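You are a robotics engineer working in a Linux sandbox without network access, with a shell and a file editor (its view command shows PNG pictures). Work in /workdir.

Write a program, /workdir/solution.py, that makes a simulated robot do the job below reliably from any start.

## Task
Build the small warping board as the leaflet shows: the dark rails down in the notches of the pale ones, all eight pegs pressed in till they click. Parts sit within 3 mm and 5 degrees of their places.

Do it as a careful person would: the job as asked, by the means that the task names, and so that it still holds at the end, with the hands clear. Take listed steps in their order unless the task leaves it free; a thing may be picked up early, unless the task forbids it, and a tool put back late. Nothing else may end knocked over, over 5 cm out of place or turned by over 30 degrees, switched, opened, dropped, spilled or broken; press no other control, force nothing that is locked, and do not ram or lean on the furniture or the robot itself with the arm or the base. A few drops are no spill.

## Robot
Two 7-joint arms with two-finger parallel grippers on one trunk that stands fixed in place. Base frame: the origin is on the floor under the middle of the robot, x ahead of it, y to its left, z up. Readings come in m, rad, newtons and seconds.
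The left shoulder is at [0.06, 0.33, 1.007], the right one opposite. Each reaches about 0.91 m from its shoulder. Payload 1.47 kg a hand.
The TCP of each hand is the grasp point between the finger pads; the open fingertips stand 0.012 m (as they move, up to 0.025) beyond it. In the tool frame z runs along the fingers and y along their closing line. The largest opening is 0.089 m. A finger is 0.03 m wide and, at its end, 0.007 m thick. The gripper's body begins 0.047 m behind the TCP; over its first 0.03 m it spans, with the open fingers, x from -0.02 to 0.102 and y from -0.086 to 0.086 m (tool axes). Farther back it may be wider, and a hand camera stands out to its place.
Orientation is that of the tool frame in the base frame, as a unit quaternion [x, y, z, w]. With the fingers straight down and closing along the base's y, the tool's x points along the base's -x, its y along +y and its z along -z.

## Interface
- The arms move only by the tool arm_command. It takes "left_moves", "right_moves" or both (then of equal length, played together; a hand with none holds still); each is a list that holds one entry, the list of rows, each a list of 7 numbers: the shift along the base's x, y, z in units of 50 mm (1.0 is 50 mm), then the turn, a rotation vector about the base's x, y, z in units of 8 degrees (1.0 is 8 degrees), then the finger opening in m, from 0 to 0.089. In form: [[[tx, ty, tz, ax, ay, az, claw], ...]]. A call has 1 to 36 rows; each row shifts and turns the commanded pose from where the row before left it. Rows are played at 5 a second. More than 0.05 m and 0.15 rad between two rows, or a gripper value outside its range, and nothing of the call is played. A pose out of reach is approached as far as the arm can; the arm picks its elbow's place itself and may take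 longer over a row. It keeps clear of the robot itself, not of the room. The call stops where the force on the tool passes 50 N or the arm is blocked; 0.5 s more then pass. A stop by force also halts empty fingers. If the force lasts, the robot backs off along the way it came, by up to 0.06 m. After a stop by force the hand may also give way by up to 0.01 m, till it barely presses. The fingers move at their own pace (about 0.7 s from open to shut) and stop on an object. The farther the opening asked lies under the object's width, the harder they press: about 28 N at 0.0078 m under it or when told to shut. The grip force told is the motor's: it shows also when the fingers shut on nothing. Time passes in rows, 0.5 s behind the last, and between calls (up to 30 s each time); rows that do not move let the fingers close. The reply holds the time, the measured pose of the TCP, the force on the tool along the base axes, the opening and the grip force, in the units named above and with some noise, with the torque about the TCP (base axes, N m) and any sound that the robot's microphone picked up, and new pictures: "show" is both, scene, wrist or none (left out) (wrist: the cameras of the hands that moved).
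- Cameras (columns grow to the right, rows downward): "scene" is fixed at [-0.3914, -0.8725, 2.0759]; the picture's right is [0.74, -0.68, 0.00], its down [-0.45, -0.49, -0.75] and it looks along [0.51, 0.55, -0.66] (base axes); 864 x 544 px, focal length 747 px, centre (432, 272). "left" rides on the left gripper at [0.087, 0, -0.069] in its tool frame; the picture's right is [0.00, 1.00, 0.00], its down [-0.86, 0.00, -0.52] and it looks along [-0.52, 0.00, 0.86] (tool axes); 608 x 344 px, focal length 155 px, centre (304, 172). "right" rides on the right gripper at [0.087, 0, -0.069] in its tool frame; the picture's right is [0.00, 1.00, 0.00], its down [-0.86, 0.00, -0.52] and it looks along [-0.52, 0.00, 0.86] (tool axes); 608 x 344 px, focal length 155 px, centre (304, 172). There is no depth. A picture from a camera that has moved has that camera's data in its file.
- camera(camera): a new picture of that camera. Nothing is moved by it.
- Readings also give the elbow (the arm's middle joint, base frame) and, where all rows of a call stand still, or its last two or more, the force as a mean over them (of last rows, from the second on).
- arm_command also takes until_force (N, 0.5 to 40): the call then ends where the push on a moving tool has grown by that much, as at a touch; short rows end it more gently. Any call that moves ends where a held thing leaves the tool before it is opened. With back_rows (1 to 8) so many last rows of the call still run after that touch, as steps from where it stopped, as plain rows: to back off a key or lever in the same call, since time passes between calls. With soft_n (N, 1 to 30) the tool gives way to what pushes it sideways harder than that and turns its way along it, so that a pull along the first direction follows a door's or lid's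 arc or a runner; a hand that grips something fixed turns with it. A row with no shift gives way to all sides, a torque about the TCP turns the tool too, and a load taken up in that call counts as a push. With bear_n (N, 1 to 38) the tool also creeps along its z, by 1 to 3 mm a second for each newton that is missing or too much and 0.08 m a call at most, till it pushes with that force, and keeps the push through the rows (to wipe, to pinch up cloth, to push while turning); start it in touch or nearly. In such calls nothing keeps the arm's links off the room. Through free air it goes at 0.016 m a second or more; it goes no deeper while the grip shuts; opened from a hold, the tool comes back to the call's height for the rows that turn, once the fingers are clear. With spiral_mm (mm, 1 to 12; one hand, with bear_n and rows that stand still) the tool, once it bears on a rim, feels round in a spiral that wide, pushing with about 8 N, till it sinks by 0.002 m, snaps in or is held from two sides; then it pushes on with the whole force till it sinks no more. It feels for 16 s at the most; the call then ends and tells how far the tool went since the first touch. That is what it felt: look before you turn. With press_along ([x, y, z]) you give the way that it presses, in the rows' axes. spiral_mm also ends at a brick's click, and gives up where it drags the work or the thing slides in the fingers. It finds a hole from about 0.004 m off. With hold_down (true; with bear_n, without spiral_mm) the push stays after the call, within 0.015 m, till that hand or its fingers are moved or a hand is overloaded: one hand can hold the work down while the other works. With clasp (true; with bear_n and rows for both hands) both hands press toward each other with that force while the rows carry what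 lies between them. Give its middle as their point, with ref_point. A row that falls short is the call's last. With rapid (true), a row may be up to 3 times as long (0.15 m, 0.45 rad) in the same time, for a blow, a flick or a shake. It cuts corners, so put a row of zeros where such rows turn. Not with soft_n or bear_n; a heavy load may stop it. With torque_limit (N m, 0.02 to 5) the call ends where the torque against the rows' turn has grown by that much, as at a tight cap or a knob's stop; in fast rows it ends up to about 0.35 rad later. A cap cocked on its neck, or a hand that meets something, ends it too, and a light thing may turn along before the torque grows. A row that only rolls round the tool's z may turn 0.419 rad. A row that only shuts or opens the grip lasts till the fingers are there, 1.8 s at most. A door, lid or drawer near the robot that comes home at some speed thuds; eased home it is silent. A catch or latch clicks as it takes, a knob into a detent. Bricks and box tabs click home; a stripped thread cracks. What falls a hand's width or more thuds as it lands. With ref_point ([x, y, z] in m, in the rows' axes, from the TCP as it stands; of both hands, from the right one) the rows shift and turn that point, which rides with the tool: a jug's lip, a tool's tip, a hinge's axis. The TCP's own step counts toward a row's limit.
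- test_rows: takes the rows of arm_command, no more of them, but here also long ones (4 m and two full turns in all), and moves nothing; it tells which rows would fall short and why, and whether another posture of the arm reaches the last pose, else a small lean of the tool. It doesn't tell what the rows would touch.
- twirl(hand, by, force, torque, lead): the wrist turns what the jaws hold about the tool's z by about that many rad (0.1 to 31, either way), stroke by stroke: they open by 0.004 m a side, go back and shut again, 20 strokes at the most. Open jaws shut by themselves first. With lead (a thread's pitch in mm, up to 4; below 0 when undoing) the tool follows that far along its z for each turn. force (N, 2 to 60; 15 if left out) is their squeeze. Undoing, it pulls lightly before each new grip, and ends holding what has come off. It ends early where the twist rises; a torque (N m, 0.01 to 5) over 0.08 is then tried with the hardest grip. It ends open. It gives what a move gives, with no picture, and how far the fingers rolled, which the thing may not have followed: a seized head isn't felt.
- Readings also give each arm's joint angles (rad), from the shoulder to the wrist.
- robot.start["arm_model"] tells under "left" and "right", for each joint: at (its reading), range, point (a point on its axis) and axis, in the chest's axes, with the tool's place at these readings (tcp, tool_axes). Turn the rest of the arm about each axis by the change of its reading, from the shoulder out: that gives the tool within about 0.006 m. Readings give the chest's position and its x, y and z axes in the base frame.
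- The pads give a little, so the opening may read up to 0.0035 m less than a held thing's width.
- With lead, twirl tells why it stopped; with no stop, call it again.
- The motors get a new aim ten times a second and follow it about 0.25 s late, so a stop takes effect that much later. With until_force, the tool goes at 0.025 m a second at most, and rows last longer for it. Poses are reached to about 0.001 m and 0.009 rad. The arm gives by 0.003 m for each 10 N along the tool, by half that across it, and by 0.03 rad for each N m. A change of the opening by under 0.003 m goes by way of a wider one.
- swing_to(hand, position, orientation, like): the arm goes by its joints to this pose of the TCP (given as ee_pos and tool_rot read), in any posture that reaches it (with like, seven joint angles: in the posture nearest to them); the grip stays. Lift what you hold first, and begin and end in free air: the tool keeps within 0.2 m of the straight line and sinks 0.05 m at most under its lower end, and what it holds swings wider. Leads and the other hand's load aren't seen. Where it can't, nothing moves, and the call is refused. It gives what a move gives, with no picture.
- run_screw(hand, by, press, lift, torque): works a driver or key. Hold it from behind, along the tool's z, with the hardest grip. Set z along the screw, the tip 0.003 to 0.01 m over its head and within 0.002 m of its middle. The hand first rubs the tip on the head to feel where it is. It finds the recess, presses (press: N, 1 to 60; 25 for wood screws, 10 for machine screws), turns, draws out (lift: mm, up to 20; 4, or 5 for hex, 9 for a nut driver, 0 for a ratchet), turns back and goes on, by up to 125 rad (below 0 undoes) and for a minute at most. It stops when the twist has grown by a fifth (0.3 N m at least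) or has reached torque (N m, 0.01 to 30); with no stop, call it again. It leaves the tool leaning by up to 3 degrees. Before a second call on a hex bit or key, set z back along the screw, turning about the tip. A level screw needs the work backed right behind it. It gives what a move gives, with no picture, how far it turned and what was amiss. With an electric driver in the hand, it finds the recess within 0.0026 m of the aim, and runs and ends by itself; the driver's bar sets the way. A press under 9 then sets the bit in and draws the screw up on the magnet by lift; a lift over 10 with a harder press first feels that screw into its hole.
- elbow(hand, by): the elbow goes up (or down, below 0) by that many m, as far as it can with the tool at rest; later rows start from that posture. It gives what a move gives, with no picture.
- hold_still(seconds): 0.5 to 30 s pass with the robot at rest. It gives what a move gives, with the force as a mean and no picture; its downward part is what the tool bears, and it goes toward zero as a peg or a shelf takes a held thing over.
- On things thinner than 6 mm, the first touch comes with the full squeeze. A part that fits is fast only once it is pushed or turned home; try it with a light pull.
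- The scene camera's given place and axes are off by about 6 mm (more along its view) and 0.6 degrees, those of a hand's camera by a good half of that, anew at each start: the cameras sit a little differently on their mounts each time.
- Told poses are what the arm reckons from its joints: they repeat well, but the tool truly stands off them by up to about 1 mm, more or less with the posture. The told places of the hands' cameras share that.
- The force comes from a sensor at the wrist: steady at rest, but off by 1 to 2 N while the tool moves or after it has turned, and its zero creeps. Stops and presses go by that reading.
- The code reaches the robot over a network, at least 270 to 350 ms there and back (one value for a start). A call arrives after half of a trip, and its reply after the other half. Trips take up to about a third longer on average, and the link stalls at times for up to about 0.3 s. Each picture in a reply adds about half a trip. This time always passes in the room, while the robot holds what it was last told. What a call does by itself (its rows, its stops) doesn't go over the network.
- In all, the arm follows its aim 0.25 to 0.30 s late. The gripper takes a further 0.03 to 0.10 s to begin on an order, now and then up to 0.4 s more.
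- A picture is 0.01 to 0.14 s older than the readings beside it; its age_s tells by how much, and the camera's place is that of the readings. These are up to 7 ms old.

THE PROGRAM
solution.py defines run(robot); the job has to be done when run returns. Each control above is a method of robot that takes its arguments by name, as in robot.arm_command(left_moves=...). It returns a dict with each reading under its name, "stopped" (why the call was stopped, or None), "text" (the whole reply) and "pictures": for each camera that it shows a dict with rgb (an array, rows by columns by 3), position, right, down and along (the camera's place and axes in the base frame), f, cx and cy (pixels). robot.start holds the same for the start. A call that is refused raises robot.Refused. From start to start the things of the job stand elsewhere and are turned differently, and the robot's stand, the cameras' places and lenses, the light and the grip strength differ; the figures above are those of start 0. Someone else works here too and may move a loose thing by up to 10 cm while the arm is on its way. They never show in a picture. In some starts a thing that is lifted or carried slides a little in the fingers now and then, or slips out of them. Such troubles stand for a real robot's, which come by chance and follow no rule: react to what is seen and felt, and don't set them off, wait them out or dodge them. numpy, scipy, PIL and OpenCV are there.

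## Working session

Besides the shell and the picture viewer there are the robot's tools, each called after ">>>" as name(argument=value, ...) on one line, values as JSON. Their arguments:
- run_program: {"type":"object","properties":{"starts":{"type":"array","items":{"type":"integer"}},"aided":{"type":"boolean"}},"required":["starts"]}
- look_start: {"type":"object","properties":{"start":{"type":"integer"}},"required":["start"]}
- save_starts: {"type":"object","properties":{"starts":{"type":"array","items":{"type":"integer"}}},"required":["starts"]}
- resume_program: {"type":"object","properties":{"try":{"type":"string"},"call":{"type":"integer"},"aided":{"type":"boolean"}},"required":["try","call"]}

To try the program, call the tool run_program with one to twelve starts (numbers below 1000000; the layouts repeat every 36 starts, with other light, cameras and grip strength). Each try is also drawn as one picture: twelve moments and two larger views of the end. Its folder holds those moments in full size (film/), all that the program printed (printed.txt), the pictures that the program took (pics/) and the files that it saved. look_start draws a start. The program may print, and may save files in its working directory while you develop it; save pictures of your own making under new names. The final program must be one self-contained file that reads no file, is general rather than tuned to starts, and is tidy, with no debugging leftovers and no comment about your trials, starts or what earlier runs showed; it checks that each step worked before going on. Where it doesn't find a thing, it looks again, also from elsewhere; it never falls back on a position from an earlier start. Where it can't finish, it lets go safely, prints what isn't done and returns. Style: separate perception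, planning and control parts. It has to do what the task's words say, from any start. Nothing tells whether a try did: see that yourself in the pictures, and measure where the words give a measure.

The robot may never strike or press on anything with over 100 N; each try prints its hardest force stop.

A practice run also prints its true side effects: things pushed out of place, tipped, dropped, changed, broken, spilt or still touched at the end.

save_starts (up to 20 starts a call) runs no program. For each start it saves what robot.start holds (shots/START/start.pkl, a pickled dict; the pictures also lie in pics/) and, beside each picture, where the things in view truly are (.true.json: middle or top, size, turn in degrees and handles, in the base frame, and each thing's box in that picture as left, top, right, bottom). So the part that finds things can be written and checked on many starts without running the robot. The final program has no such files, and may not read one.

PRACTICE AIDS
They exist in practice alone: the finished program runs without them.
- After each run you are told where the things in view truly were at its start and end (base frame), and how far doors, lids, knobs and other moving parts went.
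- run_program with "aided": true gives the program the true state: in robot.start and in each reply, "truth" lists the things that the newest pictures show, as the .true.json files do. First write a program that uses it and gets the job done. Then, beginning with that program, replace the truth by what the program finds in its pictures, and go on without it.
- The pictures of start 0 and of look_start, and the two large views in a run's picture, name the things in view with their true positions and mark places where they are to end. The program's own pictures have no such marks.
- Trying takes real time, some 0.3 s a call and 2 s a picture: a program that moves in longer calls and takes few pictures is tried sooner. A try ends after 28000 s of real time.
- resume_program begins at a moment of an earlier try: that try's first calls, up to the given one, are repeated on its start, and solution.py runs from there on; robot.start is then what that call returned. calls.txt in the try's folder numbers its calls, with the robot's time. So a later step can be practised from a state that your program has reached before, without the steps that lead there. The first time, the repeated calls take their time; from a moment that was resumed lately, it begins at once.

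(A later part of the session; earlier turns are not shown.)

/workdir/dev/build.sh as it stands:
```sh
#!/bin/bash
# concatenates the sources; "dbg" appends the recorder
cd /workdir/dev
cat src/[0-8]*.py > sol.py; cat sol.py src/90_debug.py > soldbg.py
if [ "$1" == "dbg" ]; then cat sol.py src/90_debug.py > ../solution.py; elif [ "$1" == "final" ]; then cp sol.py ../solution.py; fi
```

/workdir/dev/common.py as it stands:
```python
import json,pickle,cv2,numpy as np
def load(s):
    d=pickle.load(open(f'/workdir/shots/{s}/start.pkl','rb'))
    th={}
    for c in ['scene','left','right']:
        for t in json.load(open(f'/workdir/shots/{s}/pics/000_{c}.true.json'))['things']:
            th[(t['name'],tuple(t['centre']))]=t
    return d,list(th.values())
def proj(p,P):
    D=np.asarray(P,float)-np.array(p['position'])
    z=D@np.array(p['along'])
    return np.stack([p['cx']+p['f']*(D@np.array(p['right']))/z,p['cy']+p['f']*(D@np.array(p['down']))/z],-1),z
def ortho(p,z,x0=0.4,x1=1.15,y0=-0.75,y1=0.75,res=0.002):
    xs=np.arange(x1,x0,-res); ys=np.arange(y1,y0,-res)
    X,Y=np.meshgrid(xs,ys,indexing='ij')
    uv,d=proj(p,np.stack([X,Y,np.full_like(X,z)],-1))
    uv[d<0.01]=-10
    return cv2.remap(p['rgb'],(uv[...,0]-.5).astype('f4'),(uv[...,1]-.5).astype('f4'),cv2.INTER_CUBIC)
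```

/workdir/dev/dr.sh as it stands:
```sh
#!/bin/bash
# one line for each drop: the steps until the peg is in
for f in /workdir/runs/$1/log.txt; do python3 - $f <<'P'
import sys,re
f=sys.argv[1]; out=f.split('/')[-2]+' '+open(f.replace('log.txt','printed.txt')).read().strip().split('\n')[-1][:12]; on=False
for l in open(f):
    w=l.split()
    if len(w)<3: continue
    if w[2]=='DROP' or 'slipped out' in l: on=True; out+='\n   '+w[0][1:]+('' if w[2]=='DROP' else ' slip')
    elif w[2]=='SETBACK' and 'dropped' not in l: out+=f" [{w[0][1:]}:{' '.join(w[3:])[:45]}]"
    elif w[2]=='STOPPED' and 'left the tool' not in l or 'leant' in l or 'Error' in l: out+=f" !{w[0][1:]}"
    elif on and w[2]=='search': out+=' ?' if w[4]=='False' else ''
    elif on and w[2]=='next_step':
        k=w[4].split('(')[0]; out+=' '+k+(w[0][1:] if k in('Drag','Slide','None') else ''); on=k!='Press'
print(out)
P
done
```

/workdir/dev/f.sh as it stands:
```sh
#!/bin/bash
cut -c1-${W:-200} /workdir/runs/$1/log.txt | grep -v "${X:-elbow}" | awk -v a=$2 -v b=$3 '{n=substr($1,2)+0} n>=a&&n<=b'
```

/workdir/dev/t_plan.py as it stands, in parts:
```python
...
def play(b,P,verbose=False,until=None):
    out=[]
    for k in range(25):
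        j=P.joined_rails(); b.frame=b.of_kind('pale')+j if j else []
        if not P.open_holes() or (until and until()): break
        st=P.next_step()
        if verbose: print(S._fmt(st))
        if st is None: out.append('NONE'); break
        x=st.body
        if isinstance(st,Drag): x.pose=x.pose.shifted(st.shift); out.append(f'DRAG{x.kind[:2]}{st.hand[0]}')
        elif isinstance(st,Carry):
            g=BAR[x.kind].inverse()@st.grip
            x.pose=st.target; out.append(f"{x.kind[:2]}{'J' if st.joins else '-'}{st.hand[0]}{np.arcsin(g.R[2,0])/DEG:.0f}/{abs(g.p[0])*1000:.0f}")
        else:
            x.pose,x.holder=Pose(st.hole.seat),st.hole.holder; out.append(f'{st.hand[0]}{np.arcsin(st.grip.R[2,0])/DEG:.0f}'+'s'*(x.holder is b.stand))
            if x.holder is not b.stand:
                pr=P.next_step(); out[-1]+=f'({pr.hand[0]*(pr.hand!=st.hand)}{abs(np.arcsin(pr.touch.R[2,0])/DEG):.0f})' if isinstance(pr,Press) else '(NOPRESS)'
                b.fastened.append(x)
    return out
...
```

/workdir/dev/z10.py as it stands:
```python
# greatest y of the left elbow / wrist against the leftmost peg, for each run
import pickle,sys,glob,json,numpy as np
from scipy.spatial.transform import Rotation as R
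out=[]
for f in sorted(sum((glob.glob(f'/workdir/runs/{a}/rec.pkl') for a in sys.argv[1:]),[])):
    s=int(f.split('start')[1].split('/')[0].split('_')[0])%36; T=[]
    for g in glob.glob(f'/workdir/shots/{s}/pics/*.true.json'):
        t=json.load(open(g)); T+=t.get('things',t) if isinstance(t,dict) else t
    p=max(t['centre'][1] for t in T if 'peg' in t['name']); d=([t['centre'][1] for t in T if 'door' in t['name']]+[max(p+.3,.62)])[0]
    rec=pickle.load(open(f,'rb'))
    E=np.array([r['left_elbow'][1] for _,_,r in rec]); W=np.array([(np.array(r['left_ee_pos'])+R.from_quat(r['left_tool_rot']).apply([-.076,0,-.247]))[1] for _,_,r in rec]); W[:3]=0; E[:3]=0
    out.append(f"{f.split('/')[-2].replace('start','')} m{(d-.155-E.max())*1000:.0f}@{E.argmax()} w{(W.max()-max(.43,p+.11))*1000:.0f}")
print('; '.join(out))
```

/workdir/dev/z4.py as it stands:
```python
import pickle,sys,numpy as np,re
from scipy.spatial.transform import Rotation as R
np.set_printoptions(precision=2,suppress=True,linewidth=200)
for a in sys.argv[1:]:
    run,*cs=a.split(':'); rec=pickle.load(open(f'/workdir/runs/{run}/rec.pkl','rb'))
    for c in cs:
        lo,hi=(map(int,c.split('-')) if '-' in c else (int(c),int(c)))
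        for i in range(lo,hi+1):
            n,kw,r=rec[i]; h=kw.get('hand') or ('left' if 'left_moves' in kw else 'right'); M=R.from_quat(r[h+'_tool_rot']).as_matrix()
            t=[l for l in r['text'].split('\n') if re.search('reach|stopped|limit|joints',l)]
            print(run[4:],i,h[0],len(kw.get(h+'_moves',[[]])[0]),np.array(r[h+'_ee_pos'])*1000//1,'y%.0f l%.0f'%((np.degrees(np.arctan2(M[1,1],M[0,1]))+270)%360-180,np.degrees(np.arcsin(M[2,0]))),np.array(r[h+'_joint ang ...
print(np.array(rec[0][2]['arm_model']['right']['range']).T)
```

View /workdir/dev/a.png

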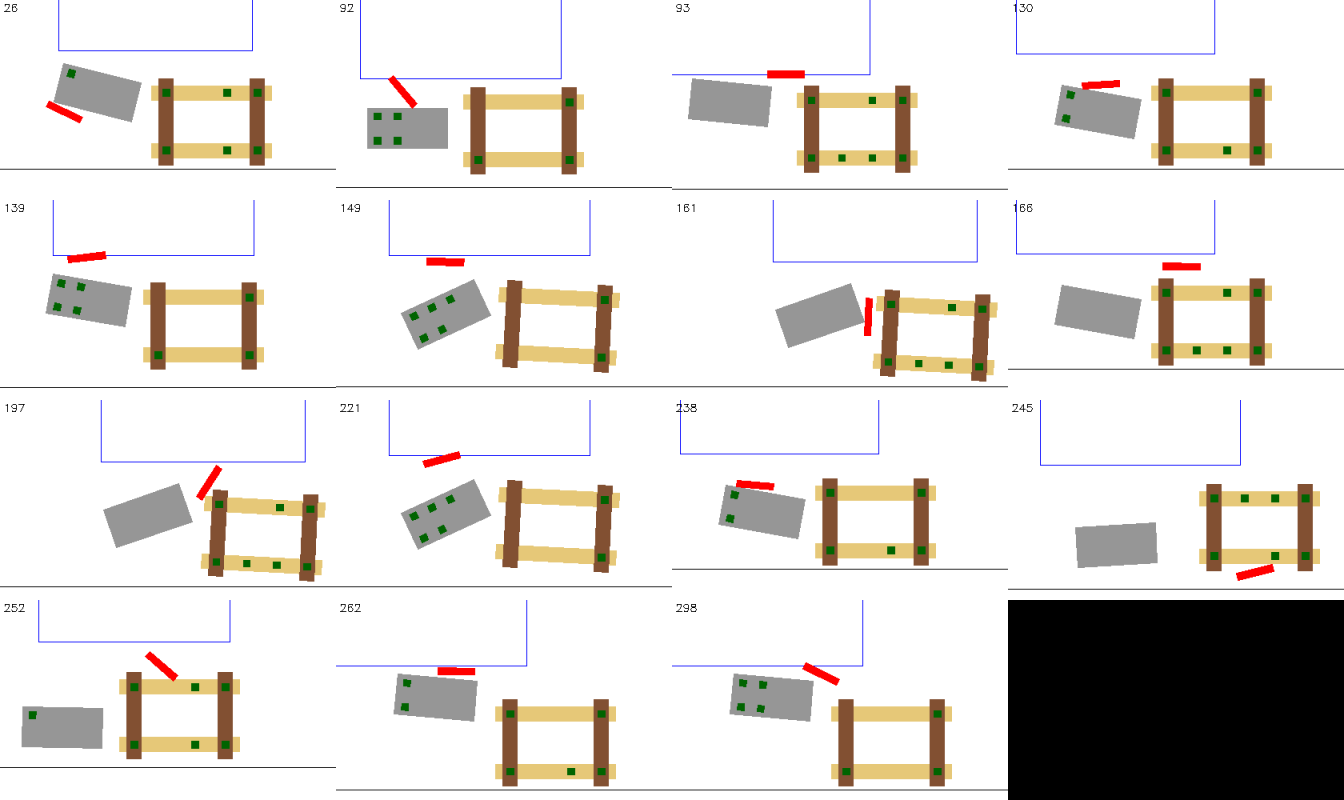

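```bash
cd /workdir/dev; export OMP_NUM_THREADS=1; sed -i 's/^        if isinstance(st,Drag): x.pose=x.pose.shifted(st.shift);/        if isinstance(st,(Drag,Slide)): b.relocate(x,x.pose.shifted(st.shift*(1,1,0)));/' t_plan.py; (python t_fuzz.py 13 53 > f0.txt & python t_fuzz.py 53 93 > f1.txt; wait); cat f0.txt f1.txt | grep -c " ok "; grep -h BAD f0.txt f1.txt | cut -c1-200; ./build.sh final; awk 'length>120' ../solution.py; python -m pyflakes ../solution.py 2>&1 | head; wc ../solution.py; python - <<'E'
import re,collections
s=open('/workdir/solution.py').read(); c=collections.Counter(re.findall(r'[A-Za-z_]\w*',s))
print([n for n in re.findall(r'def (\w+)',s)+re.findall(r'\b([A-Z][A-Z_]+)\b',s) if c[n]<2])
E
```

```text
72
13 BAD pa-r0/0 paJl30/3 daJr0/0 [mv] daJr15/2 l15(r0) r25(15) l15(15) l15(0) l25(r15) l15(0) [drop] DRAGpal DRAGpel DRAGper DRAGper DRAGper DRAGper DRAGper DRAGper DRAGper DRAGper DRAGper DRAGper DRAG
38 BAD [mv] pa-l0/0 paJl15/2 daJr15/2 daJr30/28 l15(0) l25(r15) l15(0) [drop] l15(0) l15(0) l15(15) l15(0) NONE 14s
57 BAD [mv] paJr30/28 daJr0/0 daJr30/28 l15(0) l15(r15) l15(0) l15(0) l15(0) [drop] l15(15) l15(0) NONE 8s
67 BAD pa-l0/0 paJr42/30 daJr0/0 [mv] daJr30/3 l15(0) l25(r15) l15(0) [drop] l15(15) l15(0) DRAGpal DRAGpel DRAGpel DRAGpel DRAGpel DRAGpel DRAGpel DRAGpel DRAGpel DRAGpel DRAGpel DRAGpel DRAGpel DRAG
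71 BAD pa-l0/0 paJr15/2 daJr0/0 [mv] daJr0/0 l15(r0) r15(0) [drop] DRAGpel DRAGpel DRAGpel DRAGpel DRAGpel DRAGpel DRAGpel DRAGpel DRAGpel DRAGpel DRAGpel DRAGpel DRAGpel DRAGpel DRAGpel DRAGpel DRAGp
74 BAD [mv] pa-r0/0 paJl15/2 daJr15/2 daJr30/28 l15(0) l25(r15) l15(0) l15(0) l15(0) l15(15) l15(0) [drop] DRAGpal DRAGpel DRAGpel DRAGpel DRAGpel DRAGpel DRAGpel DRAGpel DRAGpel DRAGpel DRAGpel DRAGp
81 BAD [mv] pa-r0/0 paJl30/3 daJr0/0 daJr30/3 l25(r15) l15(0) l15(15) [drop] DRAGpel DRAGpel DRAGpel DRAGpel DRAGpel DRAGpel DRAGpel DRAGpel DRAGpel DRAGpel DRAGpel DRAGpel DRAGpel DRAGpel DRAGpel DRA
82 BAD pa-r15/2 paJr0/0 [mv] daJr15/2 daJl42/5 l15(0) l25(r0) l15(r0) l15(0) l15(0) l15(15) l15(0) [drop] DRAGpel DRAGpel DRAGpel DRAGpel DRAGpel DRAGpel DRAGpel DRAGpel DRAGpel DRAGpel DRAGpel DRAGpe
python3.13: No module named pyflakes
  2054  11621 102484 ../solution.py
['__call__', '__matmul__', 'run', 'INTER_LINEAR', 'BORDER_REPLICATE', 'BORDER_CONSTANT', 'MORPH_OPEN', 'TCP']
```

```bash
cd /workdir/dev; cp sol.py final_b.py; rm -rf src_b; cp -r src src_b; ./build.sh dbg
```

```text
(no output)
```

>>> run_program(starts=[217,220,223,226,229,232,235,238,241,244,247,250])

```text
start 217: the program ran to its end; ended at 638 s after 273 calls; force stops 0; side effects: none; picture: runs/026_start217/film.png
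truly, at the start (base frame, m): long pale rail middle [0.585, -0.137, 0.75], turned 104.0 degrees; long pale rail middle [0.734, -0.068, 0.75], turned -86.0 degrees; short dark rail middle [0.694, -0.375, 0.75], turned 15.0 degrees; short dark rail middle [0.721, -0.462, 0.75], turned 177.0 degrees; board peg middle [0.584, 0.273, 0.793], turned -161.0 degrees; board peg middle [0.6, 0.226, 0.793], turned -161.0 degrees; board peg middle [0.617, 0.179, 0.793], turned -161.0 degrees; board peg middle [0.633, 0.132, 0.793], turned -161.0 degrees; board peg middle [0.64, 0.293, 0.793], turned -161.0 degrees; board peg middle [0.657, 0.246, 0.793], turned -161.0 degrees; board peg middle [0.673, 0.199, 0.793], turned -161.0 degrees; board peg middle [0.69, 0.152, 0.793], turned -161.0 degrees; door lever middle [0.339, 0.622, 1.021], turned to -0.0 degrees (shut 0.0, open 40.0); door middle [0.05, 0.622, 0.999], turned to 0.0 degrees (shut 0.0, open 100.0)
truly, at the end (base frame, m): long pale rail middle [0.593, -0.08, 0.75], turned 95.0 degrees; long pale rail middle [0.737, -0.066, 0.75], turned -85.0 degrees; short dark rail middle [0.676, -0.186, 0.75], turned 5.0 degrees; short dark rail middle [0.654, 0.041, 0.75], turned -175.0 degrees; board peg middle [0.733, -0.028, 0.788], turned 165.0 degrees; board peg middle [0.741, -0.104, 0.789], turned 130.0 degrees; board peg middle [0.726, 0.047, 0.789], turned -144.0 degrees; board peg middle [0.747, -0.18, 0.789], turned 162.0 degrees; board peg middle [0.59, -0.042, 0.789], turned 168.0 degrees; board peg middle [0.597, -0.117, 0.789], turned -142.0 degrees; board peg middle [0.582, 0.034, 0.788], turned -154.0 degrees; board peg middle [0.604, -0.193, 0.788], turned -149.0 degrees; peg stand middle [0.637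, 0.213, 0.752], turned -71.0 degrees; door lever middle [0.339, 0.622, 1.021], turned to -0.0 degrees (shut 0.0, open 40.0)
truly, parts that move: door lever turns from 0 (shut) to 40 (open) degrees: -0 at the start, -0 to -0 on the way, -0 at the end; door turns from 0 (shut) to 100 (open) degrees: 0 at the start, 0 to 0 on the way, 0 at the end
Taking stock: a pale rail is not where it was.
Taking stock: a part slipped out of the right hand.
Done: the rails are joined, and all eight pegs have clicked.

start 220: the program ran to its end; ended at 721 s after 299 calls; force stops 0; side effects: none; picture: runs/026_start220/film.png
truly, at the start (base frame, m): long pale rail middle [0.59, -0.056, 0.75], turned -87.0 degrees; long pale rail middle [0.78, -0.061, 0.75], turned 85.0 degrees; short dark rail middle [0.654, -0.229, 0.75], turned -89.0 degrees; short dark rail middle [0.921, -0.296, 0.75], turned 61.0 degrees; board peg middle [0.603, 0.332, 0.793], turned 177.0 degrees; board peg middle [0.6, 0.282, 0.793], turned 177.0 degrees; board peg middle [0.598, 0.232, 0.793], turned 177.0 degrees; board peg middle [0.595, 0.182, 0.793], turned 177.0 degrees; board peg middle [0.663, 0.329, 0.793], turned 177.0 degrees; board peg middle [0.66, 0.279, 0.793], turned 177.0 degrees; board peg middle [0.658, 0.229, 0.793], turned 177.0 degrees; board peg middle [0.655, 0.179, 0.793], turned 177.0 degrees; door lever middle [0.389, 0.672, 1.021], turned to -0.0 degrees (shut 0.0, open 40.0); door middle [0.1, 0.672, 0.999], turned to 0.0 degrees (shut 0.0, open 100.0)
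truly, at the end (base frame, m): long pale rail middle [0.61, -0.116, 0.75], turned -90.0 degrees; long pale rail middle [0.754, -0.114, 0.75], turned 90.0 degrees; short dark rail middle [0.682, -0.229, 0.75], turned -179.0 degrees; short dark rail middle [0.682, -0.001, 0.75], turned 1.0 degrees; board peg middle [0.754, -0.076, 0.789], turned 116.0 degrees; board peg middle [0.61, -0.002, 0.789], turned -153.0 degrees; board peg middle [0.754, -0.152, 0.788], turned 129.0 degrees; board peg middle [0.754, -0.228, 0.79], turned 140.0 degrees; board peg middle [0.61, -0.078, 0.789], turned 140.0 degrees; board peg middle [0.611, -0.154, 0.79], turned 91.0 degrees; board peg middle [0.754, 0.0, 0.788], turned -127.0 degrees; board peg middle [0.61, -0.23, 0.789], turned 98.0 degrees; peg stand middle [0.629, 0.257, 0.752], turned -93.0 degrees
truly, parts that move: door lever turns from 0 (shut) to 40 (open) degrees: -0 at the start, -0 to -0 on the way, -0 at the end; door turns from 0 (shut) to 100 (open) degrees: 0 at the start, 0 to 0 on the way, 0 at the end
Taking stock: a dark rail is not where it was.
Done: the rails are joined, and all eight pegs have clicked.

start 223: the program ran to its end; ended at 603 s after 258 calls; force stops 0; side effects: none; picture: runs/026_start223/film.png
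truly, at the start (base frame, m): long pale rail middle [0.591, 0.103, 0.75], turned 68.0 degrees; long pale rail middle [0.766, 0.231, 0.75], turned 96.0 degrees; short dark rail middle [0.646, -0.124, 0.75], turned 9.0 degrees; short dark rail middle [0.726, -0.279, 0.75], turned 4.0 degrees; board peg middle [0.637, 0.481, 0.793], turned 146.0 degrees; board peg middle [0.61, 0.44, 0.793], turned 146.0 degrees; board peg middle [0.582, 0.398, 0.793], turned 146.0 degrees; board peg middle [0.555, 0.356, 0.793], turned 146.0 degrees; board peg middle [0.687, 0.448, 0.793], turned 146.0 degrees; board peg middle [0.66, 0.406, 0.793], turned 146.0 degrees; board peg middle [0.632, 0.365, 0.793], turned 146.0 degrees; board peg middle [0.605, 0.323, 0.793], turned 146.0 degrees; peg stand middle [0.621, 0.402, 0.752], turned -124.0 degrees
truly, at the end (base frame, m): long pale rail middle [0.591, 0.099, 0.75], turned 90.0 degrees; long pale rail middle [0.735, 0.099, 0.75], turned 90.0 degrees; short dark rail middle [0.663, -0.015, 0.75], turned 0.0 degrees; short dark rail middle [0.663, 0.213, 0.75], turned 0.0 degrees; board peg middle [0.59, 0.136, 0.789], turned 111.0 degrees; board peg middle [0.591, 0.061, 0.789], turned 109.0 degrees; board peg middle [0.591, 0.212, 0.789], turned 128.0 degrees; board peg middle [0.591, -0.016, 0.789], turned 111.0 degrees; board peg middle [0.735, 0.137, 0.789], turned 120.0 degrees; board peg middle [0.736, 0.061, 0.789], turned 119.0 degrees; board peg middle [0.736, 0.213, 0.789], turned 134.0 degrees; board peg middle [0.735, -0.015, 0.788], turned 108.0 degrees; peg stand middle [0.621, 0.402, 0.752], turned -123.0 degrees
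Done: the rails are joined, and all eight pegs have clicked.

start 226: the program ran to its end; ended at 1387 s after 559 calls; force stops 0; side effects: none; picture: runs/026_start226/film.png
truly, at the start (base frame, m): long pale rail middle [0.6, 0.048, 0.75], turned -94.0 degrees; long pale rail middle [0.526, 0.076, 0.75], turned -93.0 degrees; short dark rail middle [0.794, -0.057, 0.75], turned 116.0 degrees; short dark rail middle [0.74, -0.279, 0.75], turned -17.0 degrees; board peg middle [0.702, 0.378, 0.793], turned 175.0 degrees; board peg middle [0.698, 0.328, 0.793], turned 175.0 degrees; board peg middle [0.694, 0.278, 0.793], turned 175.0 degrees; board peg middle [0.689, 0.228, 0.793], turned 175.0 degrees; board peg middle [0.762, 0.372, 0.793], turned 175.0 degrees; board peg middle [0.758, 0.323, 0.793], turned 175.0 degrees; board peg middle [0.753, 0.273, 0.793], turned 175.0 degrees; board peg middle [0.749, 0.223, 0.793], turned 175.0 degrees; peg stand middle [0.726, 0.3, 0.752], turned -95.0 degrees
truly, at the end (base frame, m): long pale rail middle [0.688, 0.004, 0.75], turned -91.0 degrees; long pale rail middle [0.544, 0.003, 0.75], turned -91.0 degrees; short dark rail middle [0.617, 0.118, 0.75], turned -180.0 degrees; short dark rail middle [0.615, -0.11, 0.75], turned 0.0 degrees; board peg middle [0.688, -0.034, 0.789], turned 94.0 degrees; board peg middle [0.544, -0.035, 0.789], turned 134.0 degrees; board peg middle [0.687, -0.11, 0.789], turned 109.0 degrees; board peg middle [0.545, 0.117, 0.788], turned -56.0 degrees; board peg middle [0.778, 0.441, 0.793], turned 171.0 degrees; board peg middle [0.771, 0.392, 0.793], turned 161.0 degrees; board peg middle [0.689, 0.118, 0.789], turned 53.0 degrees; board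 peg middle [0.543, -0.111, 0.789], turned 105.0 degrees; peg stand middle [0.738, 0.371, 0.752], turned -98.0 degrees
truly, parts that move: door lever turns from 0 (shut) to 40 (open) degrees: -0 at the start, -0 to -0 on the way, -0 at the end
Taking stock: a part slipped out of the left hand.
Taking stock: a part slipped out of the right hand.
Taking stock: the left arm does not reach its goal.
Taking stock: the left arm does not reach its goal.
Taking stock: the fingers did not get hold of a peg.
Taking stock: a part slipped out of the left hand.
Taking stock: a peg is not where it was.
Taking stock: the fingers did not get hold of a peg.
Taking stock: a peg stand is not where it was.
Taking stock: a peg stand is not where it was.
Taking stock: a peg is not where it was.
Not done: 2 of the eight pegs have not clicked in.
CRASH RuntimeError: too many setbacks

start 229: the program ran to its end; ended at 642 s after 281 calls; force stops 0; side effects: none; picture: runs/026_start229/film.png
truly, at the start (base frame, m): long pale rail middle [0.681, -0.106, 0.75], turned -8.0 degrees; long pale rail middle [0.76, 0.152, 0.75], turned -89.0 degrees; short dark rail middle [0.622, -0.233, 0.75], turned -4.0 degrees; short dark rail middle [0.66, -0.304, 0.75], turned -3.0 degrees; board peg middle [0.577, 0.385, 0.793], turned -173.0 degrees; board peg middle [0.582, 0.335, 0.793], turned -173.0 degrees; board peg middle [0.588, 0.285, 0.793], turned -173.0 degrees; board peg middle [0.594, 0.236, 0.793], turned -173.0 degrees; board peg middle [0.636, 0.392, 0.793], turned -173.0 degrees; board peg middle [0.642, 0.342, 0.793], turned -173.0 degrees; board peg middle [0.648, 0.292, 0.793], turned -173.0 degrees; board peg middle [0.654, 0.243, 0.793],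 turned -173.0 degrees; peg stand middle [0.615, 0.314, 0.752], turned -83.0 degrees
truly, at the end (base frame, m): long pale rail middle [0.576, -0.04, 0.75], turned 91.0 degrees; long pale rail middle [0.72, -0.037, 0.75], turned -89.0 degrees; short dark rail middle [0.651, -0.153, 0.75], turned 1.0 degrees; short dark rail middle [0.645, 0.075, 0.75], turned 1.0 degrees; board peg middle [0.719, 0.001, 0.788], turned 155.0 degrees; board peg middle [0.721, -0.075, 0.789], turned 118.0 degrees; board peg middle [0.717, 0.077, 0.788], turned -142.0 degrees; board peg middle [0.723, -0.151, 0.789], turned 156.0 degrees; board peg middle [0.575, -0.002, 0.789], turned 147.0 degrees; board peg middle [0.577, -0.079, 0.789], turned 99.0 degrees; board peg middle [0.573, 0.073, 0.79], turned -149.0 degrees; board peg middle [0.579, -0.154, 0.789], turned -147.0 degrees; peg stand middle [0.615, 0.314, 0.752], turned -83.0 degrees
truly, parts that move: door lever turns from 0 (shut) to 40 (open) degrees: -0 at the start, -0 to -0 on the way, -0 at the end
Done: the rails are joined, and all eight pegs have clicked.

start 232: the program ran to its end; ended at 576 s after 259 calls; force stops 0; side effects: none; picture: runs/026_start232/film.png
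truly, at the start (base frame, m): long pale rail middle [0.58, 0.043, 0.75], turned -87.0 degrees; long pale rail middle [0.728, 0.035, 0.75], turned 110.0 degrees; short dark rail middle [0.766, -0.223, 0.75], turned -10.0 degrees; short dark rail middle [0.616, -0.319, 0.75], turned 166.0 degrees; board peg middle [0.634, 0.438, 0.793], turned 164.0 degrees; board peg middle [0.62, 0.39, 0.793], turned 164.0 degrees; board peg middle [0.606, 0.342, 0.793], turned 164.0 degrees; board peg middle [0.592, 0.294, 0.793], turned 164.0 degrees; board peg middle [0.692, 0.421, 0.793], turned 164.0 degrees; board peg middle [0.677, 0.373, 0.793], turned 164.0 degrees; board peg middle [0.663, 0.325, 0.793], turned 164.0 degrees; board peg middle [0.649, 0.277, 0.793], turned 164.0 degrees; door lever middle [0.339, 0.772, 1.021], turned to -0.0 degrees (shut 0.0, open 40.0); door middle [0.05, 0.772, 0.999], turned to 0.0 degrees (shut 0.0, open 100.0)
truly, at the end (base frame, m): long pale rail middle [0.579, 0.044, 0.75], turned -87.0 degrees; long pale rail middle [0.723, 0.05, 0.75], turned 93.0 degrees; short dark rail middle [0.657, -0.067, 0.75], turned 3.0 degrees; short dark rail middle [0.645, 0.161, 0.75], turned -177.0 degrees; board peg middle [0.722, 0.088, 0.789], turned 132.0 degrees; board peg middle [0.725, 0.012, 0.789], turned 107.0 degrees; board peg middle [0.718, 0.164, 0.789], turned 124.0 degrees; board peg middle [0.729, -0.064, 0.789], turned 113.0 degrees; board peg middle [0.578, 0.081, 0.789], turned 129.0 degrees; board peg middle [0.581, 0.006, 0.788], turned 103.0 degrees; board peg middle [0.574, 0.157, 0.789], turned 123.0 degrees; board peg middle [0.585, -0.071, 0.789], turned 95.0 degrees; peg stand middle [0.641, 0.358, 0.752], turned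 -106.0 degrees
truly, parts that move: door lever turns from 0 (shut) to 40 (open) degrees: -0 at the start, -0 to -0 on the way, -0 at the end; door turns from 0 (shut) to 100 (open) degrees: 0 at the start, 0 to 0 on the way, 0 at the end
Taking stock: a dark rail is not where it was.
Done: the rails are joined, and all eight pegs have clicked.

start 235: the program ran to its end; ended at 1467 s after 587 calls; force stops 0; side effects: none; picture: runs/026_start235/film.png
truly, at the start (base frame, m): long pale rail middle [0.562, -0.007, 0.75], turned -92.0 degrees; long pale rail middle [0.751, 0.028, 0.75], turned -74.0 degrees; short dark rail middle [0.636, -0.155, 0.75], turned -92.0 degrees; short dark rail middle [0.633, -0.304, 0.75], turned 1.0 degrees; board peg middle [0.723, 0.443, 0.793], turned 153.0 degrees; board peg middle [0.7, 0.399, 0.793], turned 153.0 degrees; board peg middle [0.678, 0.355, 0.793], turned 153.0 degrees; board peg middle [0.655, 0.31, 0.793], turned 153.0 degrees; board peg middle [0.777, 0.416, 0.793], turned 153.0 degrees; board peg middle [0.754, 0.371, 0.793], turned 153.0 degrees; board peg middle [0.731, 0.327, 0.793], turned 153.0 degrees; board peg middle [0.708, 0.283, 0.793], turned 153.0 degrees; door lever middle [0.339, 0.772, 1.021], turned to -0.0 degrees (shut 0.0, open 40.0); door middle [0.05, 0.772, 0.999], turned to 0.0 degrees (shut 0.0, open 100.0)
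truly, at the end (base frame, m): long pale rail middle [0.561, -0.008, 0.75], turned -90.0 degrees; long pale rail middle [0.705, -0.008, 0.75], turned -90.0 degrees; short dark rail middle [0.632, -0.122, 0.75], turned 180.0 degrees; short dark rail middle [0.634, 0.106, 0.75], turned 0.0 degrees; board peg middle [0.706, 0.03, 0.789], turned 119.0 degrees; board peg middle [0.561, -0.046, 0.789], turned 98.0 degrees; board peg middle [0.705, 0.105, 0.789], turned 120.0 degrees; board peg middle [0.705, -0.123, 0.79], turned 111.0 degrees; board peg middle [0.705, -0.047, 0.789], turned -83.0 degrees; board peg middle [0.561, 0.03, 0.789], turned -94.0 degrees; board peg middle [0.562, 0.106, 0.789], turned 118.0 degrees; board peg middle [0.56, -0.122, 0.789], turned 91.0 degrees; peg stand middle [0.716, 0.363, 0.752], turned -117.0 degrees
truly, parts that move: door lever turns from 0 (shut) to 40 (open) degrees: -0 at the start, -0 to -0 on the way, -0 at the end; door turns from 0 (shut) to 100 (open) degrees: 0 at the start, 0 to 0 on the way, 0 at the end
Taking stock: a part slipped out of the left hand.
Taking stock: the fingertips did not meet a peg.
Taking stock: the fingertips did not meet a peg.
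Taking stock: a part slipped out of the left hand.
Taking stock: the right arm does not reach its goal.
Done: the rails are joined, and all eight pegs have clicked.

start 238: the program ran to its end; ended at 662 s after 303 calls; force stops 0; side effects: none; picture: runs/026_start238/film.png
truly, at the start (base frame, m): long pale rail middle [0.656, -0.02, 0.75], turned -103.0 degrees; long pale rail middle [0.773, -0.008, 0.75], turned -92.0 degrees; short dark rail middle [0.691, -0.23, 0.75], turned 6.0 degrees; short dark rail middle [0.736, -0.329, 0.75], turned 11.0 degrees; board peg middle [0.673, 0.404, 0.793], turned 170.0 degrees; board peg middle [0.665, 0.355, 0.793], turned 170.0 degrees; board peg middle [0.656, 0.306, 0.793], turned 170.0 degrees; board peg middle [0.648, 0.256, 0.793], turned 170.0 degrees; board peg middle [0.732, 0.394, 0.793], turned 170.0 degrees; board peg middle [0.724, 0.345, 0.793], turned 170.0 degrees; board peg middle [0.715, 0.295, 0.793], turned 170.0 degrees; board peg middle [0.707, 0.246, 0.793], turned 170.0 degrees; door lever middle [0.389, 0.772, 1.021], turned to -0.0 degrees (shut 0.0, open 40.0); door middle [0.1, 0.772, 0.999], turned to 0.0 degrees (shut 0.0, open 100.0)
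truly, at the end (base frame, m): long pale rail middle [0.593, 0.04, 0.75], turned -91.0 degrees; long pale rail middle [0.737, 0.037, 0.75], turned -91.0 degrees; short dark rail middle [0.663, -0.075, 0.75], turned -1.0 degrees; short dark rail middle [0.667, 0.153, 0.75], turned -1.0 degrees; board peg middle [0.594, 0.078, 0.789], turned 139.0 degrees; board peg middle [0.593, 0.002, 0.789], turned 113.0 degrees; board peg middle [0.595, 0.154, 0.789], turned 130.0 degrees; board peg middle [0.592, -0.074, 0.789], turned 105.0 degrees; board peg middle [0.739, 0.075, 0.789], turned 145.0 degrees; board peg middle [0.737, -0.001, 0.789], turned 107.0 degrees; board peg middle [0.739, 0.151, 0.789], turned 123.0 degrees; board peg middle [0.735, -0.077, 0.788], turned 112.0 degrees; peg stand middle [0.69, 0.325, 0.752], turned -100.0 degrees
truly, parts that move: door lever turns from 0 (shut) to 40 (open) degrees: -0 at the start, -0 to -0 on the way, -0 at the end; door turns from 0 (shut) to 100 (open) degrees: 0 at the start, 0 to 0 on the way, 0 at the end
Taking stock: a pale rail is not where it was.
Taking stock: a part slipped out of the left hand.
Done: the rails are joined, and all eight pegs have clicked.

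start 241: the program ran to its end; ended at 647 s after 282 calls; force stops 0; side effects: none; picture: runs/026_start241/film.png
truly, at the start (base frame, m): long pale rail middle [0.571, 0.063, 0.75], turned -85.0 degrees; long pale rail middle [0.754, 0.12, 0.75], turned -85.0 degrees; short dark rail middle [0.56, -0.232, 0.75], turned 95.0 degrees; short dark rail middle [0.82, -0.263, 0.75], turned 4.0 degrees; board peg middle [0.584, 0.465, 0.793], turned -174.0 degrees; board peg middle [0.589, 0.416, 0.793], turned -174.0 degrees; board peg middle [0.594, 0.366, 0.793], turned -174.0 degrees; board peg middle [0.599, 0.316, 0.793], turned -174.0 degrees; board peg middle [0.644, 0.471, 0.793], turned -174.0 degrees; board peg middle [0.649, 0.421, 0.793], turned -174.0 degrees; board peg middle [0.654, 0.372, 0.793], turned -174.0 degrees; board peg middle [0.659, 0.322, 0.793], turned -174.0 degrees; peg stand middle [0.621, 0.394, 0.752], turned -84.0 degrees
truly, at the end (base frame, m): long pale rail middle [0.571, 0.064, 0.75], turned -86.0 degrees; long pale rail middle [0.714, 0.075, 0.75], turned -86.0 degrees; short dark rail middle [0.651, -0.044, 0.75], turned -176.0 degrees; short dark rail middle [0.634, 0.183, 0.75], turned 4.0 degrees; board peg middle [0.568, 0.102, 0.789], turned 146.0 degrees; board peg middle [0.574, 0.026, 0.788], turned 110.0 degrees; board peg middle [0.562, 0.177, 0.789], turned 117.0 degrees; board peg middle [0.579, -0.05, 0.789], turned 103.0 degrees; board peg middle [0.711, 0.113, 0.788], turned 153.0 degrees; board peg middle [0.717, 0.037, 0.79], turned 118.0 degrees; board peg middle [0.705, 0.189, 0.788], turned 122.0 degrees; board peg middle [0.723, -0.039, 0.789], turned 110.0 degrees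; peg stand middle [0.62, 0.394, 0.752], turned -84.0 degrees
Taking stock: a part slipped out of the right hand.
Done: the rails are joined, and all eight pegs have clicked.

start 244: the program ran to its end; ended at 704 s after 308 calls; force stops 0; side effects: none; picture: runs/026_start244/film.png
truly, at the start (base frame, m): long pale rail middle [0.642, 0.023, 0.75], turned 89.0 degrees; long pale rail middle [0.718, 0.27, 0.75], turned 86.0 degrees; short dark rail middle [0.779, -0.206, 0.75], turned 11.0 degrees; short dark rail middle [0.715, -0.341, 0.75], turned -27.0 degrees; board peg middle [0.561, 0.379, 0.793], turned -176.0 degrees; board peg middle [0.565, 0.329, 0.793], turned -176.0 degrees; board peg middle [0.569, 0.28, 0.793], turned -176.0 degrees; board peg middle [0.573, 0.23, 0.793], turned -176.0 degrees; board peg middle [0.621, 0.384, 0.793], turned -176.0 degrees; board peg middle [0.625, 0.334, 0.793], turned -176.0 degrees; board peg middle [0.629, 0.284, 0.793], turned -176.0 degrees; board peg middle [0.632, 0.234, 0.793], turned -176.0 degrees; door lever middle [0.339, 0.722, 1.021], turned to -0.0 degrees (shut 0.0, open 40.0); door middle [0.05, 0.722, 0.999], turned to 0.0 degrees (shut 0.0, open 100.0)
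truly, at the end (base frame, m): long pale rail middle [0.576, 0.021, 0.75], turned 90.0 degrees; long pale rail middle [0.721, 0.021, 0.75], turned 90.0 degrees; short dark rail middle [0.649, -0.093, 0.75], turned 0.0 degrees; short dark rail middle [0.648, 0.135, 0.75], turned 0.0 degrees; board peg middle [0.721, 0.059, 0.789], turned 157.0 degrees; board peg middle [0.721, -0.017, 0.789], turned 109.0 degrees; board peg middle [0.72, 0.135, 0.788], turned -137.0 degrees; board peg middle [0.721, -0.093, 0.789], turned 115.0 degrees; board peg middle [0.576, 0.058, 0.789], turned 140.0 degrees; board peg middle [0.576, -0.017, 0.789], turned 94.0 degrees; board peg middle [0.576, 0.135, 0.789], turned -143.0 degrees; board peg middle [0.577, -0.093, 0.788], turned -145.0 degrees; peg stand middle [0.596, 0.307, 0.752], turned -86.0 degrees
truly, parts that move: door lever turns from 0 (shut) to 40 (open) degrees: -0 at the start, -0 to -0 on the way, -0 at the end; door turns from 0 (shut) to 100 (open) degrees: 0 at the start, 0 to 0 on the way, 0 at the end
Taking stock: a dark rail is not where it was.
Taking stock: a part slipped out of the left hand.
Done: the rails are joined, and all eight pegs have clicked.

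start 247: the program ran to its end; ended at 729 s after 325 calls; force stops 0; side effects: none; picture: runs/026_start247/film.png
truly, at the start (base frame, m): long pale rail middle [0.628, -0.051, 0.75], turned -74.0 degrees; long pale rail middle [0.756, -0.053, 0.75], turned -86.0 degrees; short dark rail middle [0.795, -0.275, 0.75], turned -173.0 degrees; short dark rail middle [0.721, -0.358, 0.75], turned 176.0 degrees; board peg middle [0.703, 0.407, 0.793], turned 170.0 degrees; board peg middle [0.694, 0.358, 0.793], turned 170.0 degrees; board peg middle [0.685, 0.308, 0.793], turned 170.0 degrees; board peg middle [0.676, 0.259, 0.793], turned 170.0 degrees; board peg middle [0.762, 0.396, 0.793], turned 170.0 degrees; board peg middle [0.753, 0.347, 0.793], turned 170.0 degrees; board peg middle [0.744, 0.298, 0.793], turned 170.0 degrees; board peg middle [0.735, 0.249, 0.793], turned 170.0 degrees; door lever middle [0.339, 0.722, 1.021], turned to -0.0 degrees (shut 0.0, open 40.0); door middle [0.05, 0.722, 0.999], turned to 0.0 degrees (shut 0.0, open 100.0)
truly, at the end (base frame, m): long pale rail middle [0.575, 0.035, 0.75], turned -90.0 degrees; long pale rail middle [0.719, 0.034, 0.75], turned -90.0 degrees; short dark rail middle [0.647, -0.079, 0.75], turned 180.0 degrees; short dark rail middle [0.648, 0.149, 0.75], turned 180.0 degrees; board peg middle [0.576, 0.072, 0.789], turned 138.0 degrees; board peg middle [0.575, -0.003, 0.788], turned 111.0 degrees; board peg middle [0.576, 0.149, 0.789], turned 117.0 degrees; board peg middle [0.574, -0.079, 0.789], turned 103.0 degrees; board peg middle [0.719, 0.073, 0.788], turned 144.0 degrees; board peg middle [0.719, -0.004, 0.789], turned 118.0 degrees; board peg middle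 [0.72, 0.148, 0.789], turned 122.0 degrees; board peg middle [0.719, -0.08, 0.788], turned 110.0 degrees; peg stand middle [0.719, 0.328, 0.752], turned -100.0 degrees
truly, parts that move: door lever turns from 0 (shut) to 40 (open) degrees: -0 at the start, -0 to -0 on the way, -0 at the end; door turns from 0 (shut) to 100 (open) degrees: 0 at the start, 0 to 0 on the way, 0 at the end
Taking stock: a dark rail is not where it was.
Done: the rails are joined, and all eight pegs have clicked.

start 250: the program ran to its end; ended at 674 s after 287 calls; force stops 0; side effects: none; picture: runs/026_start250/film.png
truly, at the start (base frame, m): long pale rail middle [0.633, -0.113, 0.75], turned -70.0 degrees; long pale rail middle [0.77, -0.045, 0.75], turned -83.0 degrees; short dark rail middle [0.683, -0.331, 0.75], turned 170.0 degrees; short dark rail middle [0.687, -0.428, 0.75], turned -3.0 degrees; board peg middle [0.602, 0.333, 0.793], turned -164.0 degrees; board peg middle [0.616, 0.285, 0.793], turned -164.0 degrees; board peg middle [0.63, 0.236, 0.793], turned -164.0 degrees; board peg middle [0.644, 0.188, 0.793], turned -164.0 degrees; board peg middle [0.66, 0.349, 0.793], turned -164.0 degrees; board peg middle [0.674, 0.301, 0.793], turned -164.0 degrees; board peg middle [0.687, 0.253, 0.793], turned -164.0 degrees; board peg middle [0.701, 0.205, 0.793], turned -164.0 degrees; door lever middle [0.389, 0.672, 1.021], turned to -0.0 degrees (shut 0.0, open 40.0); door middle [0.1, 0.672, 0.999], turned to 0.0 degrees (shut 0.0, open 100.0)
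truly, at the end (base frame, m): long pale rail middle [0.601, -0.097, 0.75], turned -90.0 degrees; long pale rail middle [0.745, -0.1, 0.75], turned -90.0 degrees; short dark rail middle [0.673, -0.212, 0.75], turned 179.0 degrees; short dark rail middle [0.673, 0.016, 0.75], turned -1.0 degrees; board peg middle [0.745, -0.062, 0.79], turned 140.0 degrees; board peg middle [0.602, 0.017, 0.789], turned -154.0 degrees; board peg middle [0.745, -0.138, 0.789], turned 153.0 degrees; board peg middle [0.745, -0.213, 0.789], turned 152.0 degrees; board peg middle [0.601, -0.059, 0.788], turned 156.0 degrees; board peg middle [0.601, -0.136, 0.79], turned -155.0 degrees; board peg middle [0.745, 0.015, 0.789], turned 119.0 degrees; board peg middle [0.601, -0.211, 0.789], turned -139.0 degrees; peg stand middle [0.652, 0.269, 0.752], turned -74.0 degrees; door lever middle [0.389, 0.672, 1.021], turned to -0.0 degrees (shut 0.0, open 40.0)
truly, parts that move: door lever turns from 0 (shut) to 40 (open) degrees: -0 at the start, -0 to -0 on the way, -0 at the end; door turns from 0 (shut) to 100 (open) degrees: 0 at the start, 0 to 0 on the way, 0 at the end
Done: the rails are joined, and all eight pegs have clicked.
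```

```bash
cd /workdir/dev; export OMP_NUM_THREADS=1; ./dr.sh '026_start2[23][65]' | sed 's/Insert/I/g; s/Press/P/g; s/Carry/C/g; s/  */ /g'; python z10.py '026*'; grep "SETBACK\|search\|heard [^s]\|EXTRA.*reach\|STOPPED\|next_step.*Drag\|next_step.*Carry(peg" ../runs/026_start226/log.txt | tail -n +6 | sed 's/\.[0-9]\([] ]\)/\1/g; s/  */ /g' | cut -c1-170
```

```text
026_start226 CRASH Runtim
 144 slip Drag155 I
 178 slip I P [268:the left arm does not reach its goal] [271:the left arm does not reach its goal] [316:the fingers did not get hold of a peg]
 347 slip C [367:a peg is not where it was] I P [430:the fingers did not get hold of a peg] [466:a peg stand is not where it was] [471:a peg stand is not where it was] [517:a peg is not where it was] [549:a peg stand is not where it was] [554:a peg stand is not where it was] !f !untimeError:
026_start235 Done: the ra
 193 slip Drag204 Drag219 Drag235 Drag252 [257:the fingertips did not meet a peg] Drag265 [269:the fingertips did not meet a peg] Drag277 Drag290 C I P
 363 slip Drag374 Drag390 Drag403 Drag418 Drag432 Drag446 Drag462 Drag476 Drag492 Drag506 I [529:the right arm does not reach its goal] I P
026_217 m82@161 w-69; 026_220 m123@45 w-34; 026_223 m259@243 w-144; 026_226 m141@347 w-49; 026_229 m221@161 w-101; 026_232 m255@229 w-134; 026_235 m151@326 w-65; 026_238 m225@27 w-127; 026_241 m230@8 w-141; 026_244 m218@64 w-59; 026_247 m187@25 w-127; 026_250 m91@156 w-49
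[144 316] STOPPED stopped in row 8 (left hand): the held thing left the tool; the commanded pose is now the measured one
[144 316] SETBACK a part slipped out of the left hand
[155 339] search 4.6s True peg[584 -14 743]ax[-2 -9 2] in None err None
[155 339] next_step 0.6s Drag(peg[584 -14 743]ax[-2 -9 2] right [ 18 -2 112]y-47l-6 [ 9 39. -8])
[171 380] search 3.6s True peg[591. 24 744]ax[-1 -9 2] in None err None
[171 380] search 1.4s True pale[697 36 749]y89 in None err None
[171 380] search 1.1s True pale[553 40 749]y89 in None err None
[171 380] search 1.3s True dark[623 -75 749]y-1 in None err None
[171 380] search 0.9s True dark[627 152 749. ]y-1 in None err None
[178 407] STOPPED stopped in row 7 (right hand): the held thing left the tool; the commanded pose is now the measured one
[178 407] SETBACK a part slipped out of the right hand
[192 434] search 4.9s True peg[597 9 743]ax[-3. -8 3] in None err None
[268 611] SETBACK the left arm does not reach its goal
[271 617] SETBACK the left arm does not reach its goal
[284 642] search 6.0s True peg[764. 357 776]ax[-7 -6 -0] in None err None
[284 642] next_step 1.7s Drag(peg[764 357 776]ax[-7 -6 -0] left [36 -1 88]y3l-42 [-20 22. -4. ])
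[308 699] search 4.6s True peg[682 304 775]ax[ 7 6 -0] in None err None
[316 728] SETBACK the fingers did not get hold of a peg
[333 761] search 3.3s False peg[704 350 746]ax[ 0. -0. 10.] in None err None
[339 776] search 3.3s True peg[719. 450 745. ]ax[-0 -0 10. ] in None err None
[339 776] next_step 1.2s Carry(peg[682 303 775]ax[ 7 6 -0] left [21 0. 48]y0 [639 291. 747]y0 False)
[347 802] STOPPED stopped in row 15 (left hand): the held thing left the tool; the commanded pose is now the measured one
[347 802] heard thud
[347 802] SETBACK a part slipped out of the left hand
[365 838] search 5.4s True peg[590 339. 748]ax[ 5 -8 -0] in None err None
[365 838] next_step 1.6s Carry(peg[591 339 747]ax[ 5 -8 -0. ] left [17 0. 51]y90 [638 201. 747]y0 False)
[367 853] SETBACK a peg is not where it was
[379 878] search 4.0s True peg[555 433 748]ax[ 4 -8 -0] in None err None
[430 1002] SETBACK the fingers did not get hold of a peg
[439 1021] search 3.5s False peg[762 340 746]ax[ 0. -0. 10.] in None err None
[443 1034] search 3.5s False peg[762 340 746]ax[ 0. -0. 10.] in None err None
[446 1045] search 3.4s False peg[762 340 746]ax[ 0. -0. 10.] in None err None
[451 1063] search 4.2s False peg[762 340 746]ax[ 0. -0. 10.] in None err None
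[456 1077] search 2.5s False peg[762 340 746]ax[ 0. -0. 10.] in None err None
[466 1105] SETBACK a peg stand is not where it was
[471 1117] SETBACK a peg stand is not where it was
[483 1143] search 4.5s True peg[711 398 744]ax[ 0. 0 10. ] in stand err None
[483 1143] search 3.8s False peg[712 400 761]ax[-0. -0. 10.] in None err None
[486 1159] search 3.6s False peg[712 400 761]ax[-0. -0. 10.] in None err None
[489 1170] search 3.8s False peg[712 400 761]ax[-0. -0. 10.] in None err None
[492 1181] search 4.1s False peg[712 400 761]ax[-0. -0. 10.] in None err None
[497 1199] search 4.5s False peg[712 400 761]ax[-0. -0. 10.] in None err None
[501 1213] search 2.8s False peg[712 400 761]ax[-0. -0. 10.] in None err None
[517 1260] SETBACK a peg is not where it was
[525 1279] search 4.3s False peg[712 400 761]ax[-0. -0. 10.] in None err None
[528 1290] search 4.4s False peg[712 400 761]ax[-0. -0. 10.] in None err None
[531 1302] search 4.3s False peg[712 400 761]ax[-0. -0. 10.] in None err None
[536 1321] search 4.3s False peg[712 400 761]ax[-0. -0. 10.] in None err None
[539 1333] search 3.8s False peg[712 400 761]ax[-0. -0. 10.] in None err None
[549 1363] SETBACK a peg stand is not where it was
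[554 1375] SETBACK a peg stand is not where it was
```

```bash
cd /workdir/dev; export OMP_NUM_THREADS=1; cat > g.sh <<'E'
#!/bin/bash
W=${W:-260} ./f.sh "$@" | grep -v "pales:\|level_off" | sed 's/\.[0-9]\?\([] ]\)/\1/g; s/  */ /g; s/pa[0-9]*\/[0-9]* //g; s/da[0-9]*\/[0-9]* //g' | cut -c1-170
E
chmod +x g.sh; ./g.sh 026_start226 258 333; python z4.py 026_start226:264-272 | sed 's/[a-z]* joints allow a turn about the tool.s z of: \[[^]]*\]//; s/hand out of reach, approached as far as the arm can//' | cut -c10-150
```

```text
[258 590] track 0.2s st78/127 pe30/46 pe91/60 pe91/56 pe100/61 pe92/56 gone 
[260 595] feel False off [0 0 0] F [0 0 0]
[264 603] feel True off [ 0 -0 12 ] F [-0 -0 0]
[265 605] gauge [-0 0 -0] err None
[266 607] track 0.5s st98/154 pe28/54 pe72/11 pe*63/41 pe53/58 pe100/19 pe92/26 pe100/11 gone 
[266 607] load moved peg [ 2 -4 -0] deg [-2 -1 0 ] in tool [-15 0 80 ] err None seen True
[268 611] SETBACK the left arm does not reach its goal
[271 617] SETBACK the left arm does not reach its goal
[272 619] feel True off [-0 -0 94] F [0 0 0]
[274 622] TAKE STOCK
[278 629] track 0.6s st7/299 pe77/112 pe67/112 pe90/110 pe0/75 pe0/66 pe90/66 pe100/56 gone 
[284 642] track 1.0s st3/392 pe87/16 pe82/56 pe95/46 pe1/127 pe0/117 pe82/139 pe75/140 gone 
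[284 642] search 6.0s True peg[764 357 776]ax[-7 -6 -0] in None err None
[284 642] track 1.1s st3/391 pe81/16 pe85/56 pe71/157 pe95/45 pe2/95 pe0/116 pe81/138 pe75/141 gone 
[284 642] next_step 1.7s Drag(peg[764 357 776]ax[-7 -6 -0] left [36 -1 88]y3l-42 [-20 22 -4 ])
[287 657] track 0.3s st0/106 pe86/37 pe0/47 pe0/52 pe73/57 pe52/55 gone 
[289 661] feel True off [-0 -0 13] F [0 0 0]
[290 664] push off [ 0 -0 1] z 804 F [-1 -0 2]
[291 665] TAKE STOCK
[301 685] track 0.6s st6/299 pe79/112 pe74/112 pe90/110 pe0/69 pe8/69 pe86/67 pe100/56 gone 
[308 699] track 0.8s st2/411 pe90/50 pe76/17 pe0/146 pe3/146 pe78/141 pe75/140 gone 
[308 699] search 4.6s True peg[682 304 775]ax[ 7 6 -0] in None err None
[308 699] track 0.8s st2/409 pe88/50 pe84/162 pe76/17 pe0/148 pe4/99 pe83/143 pe72/140 gone 
[308 699] next_step 7.5s Insert(peg[705 349 746]ax[ 0 0 10] left [-1 1 80]y-44l15 Hole(dark[618 118 749]y-0 0.0720 0))
[311 718] track 0.3s st0/120 pe89/38 pe0/41 pe0/29 pe46/30 pe100/48 gone 
[313 723] feel False off [0 0 0] F [-0 0 0 ]
[316 728] SETBACK the fingers did not get hold of a peg
[316 728] TAKE STOCK
[326 747] track 0.6s st6/301 pe75/112 pe71/112 pe71/149 pe89/110 pe0/66 pe81/65 pe98/74 gone 
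[333 761] track 0.7s st1/420 pe92/56 pe83/216 pe88/17 pe0/147 pe72/148 pe70/147 gone 
[333 761] search 3.3s False peg[704 350 746]ax[ 0 -0 10] in None err None
264 l 8 [660. 113. 839.] y-19 l15 [ 0.26  0.54  0.1   1.77 -0.1   0.56  0.08] 0.0169  stopped in row 7 (left hand): the force on the tool cha
265 l 2 [660. 114. 859.] y-19 l15 [ 0.26  0.51  0.1   1.76 -0.09  0.61  0.07] 0.0169 
266 l 6 [652.  54. 859.] y-19 l15 [ 0.36  0.56  0.1   1.67 -0.13  0.66  0.19] 0.0169 
267 l 6 [689. 112. 859.] y-19 l13 [ 0.24  0.62  0.11  1.56 -0.08  0.74  0.04] 0.0169 
268 l 2 [688. 113. 852.] y-19 l12 [ 0.25  0.63  0.1   1.56 -0.08  0.74  0.05] 0.0169 
269 l 6 [682. 116. 863.] y-19 l11 [ 0.25  0.61  0.1   1.55 -0.08  0.8   0.05] 0.0169 
270 l 10 [720. 302. 854.] y43 l10 [ 0.24  0.69 -0.21  1.45 -0.    0.9   0.84] 0.0169 
271 l 2 [721. 300. 859.] y43 l12 [ 0.26  0.68 -0.22  1.44 -0.03  0.91  0.85] 0.0169 
272 l 21 [721. 300. 854.] y43 l12 [ 0.26  0.69 -0.22  1.45 -0.03  0.9   0.85] 0.0169  stopped in row 3 (left hand): the force on the tool cha
2.02 -3.05 -0.05 -3.05 -1.66 -3.05]
2.06  3.05  3.16  3.05  3.11  3.05]]
```

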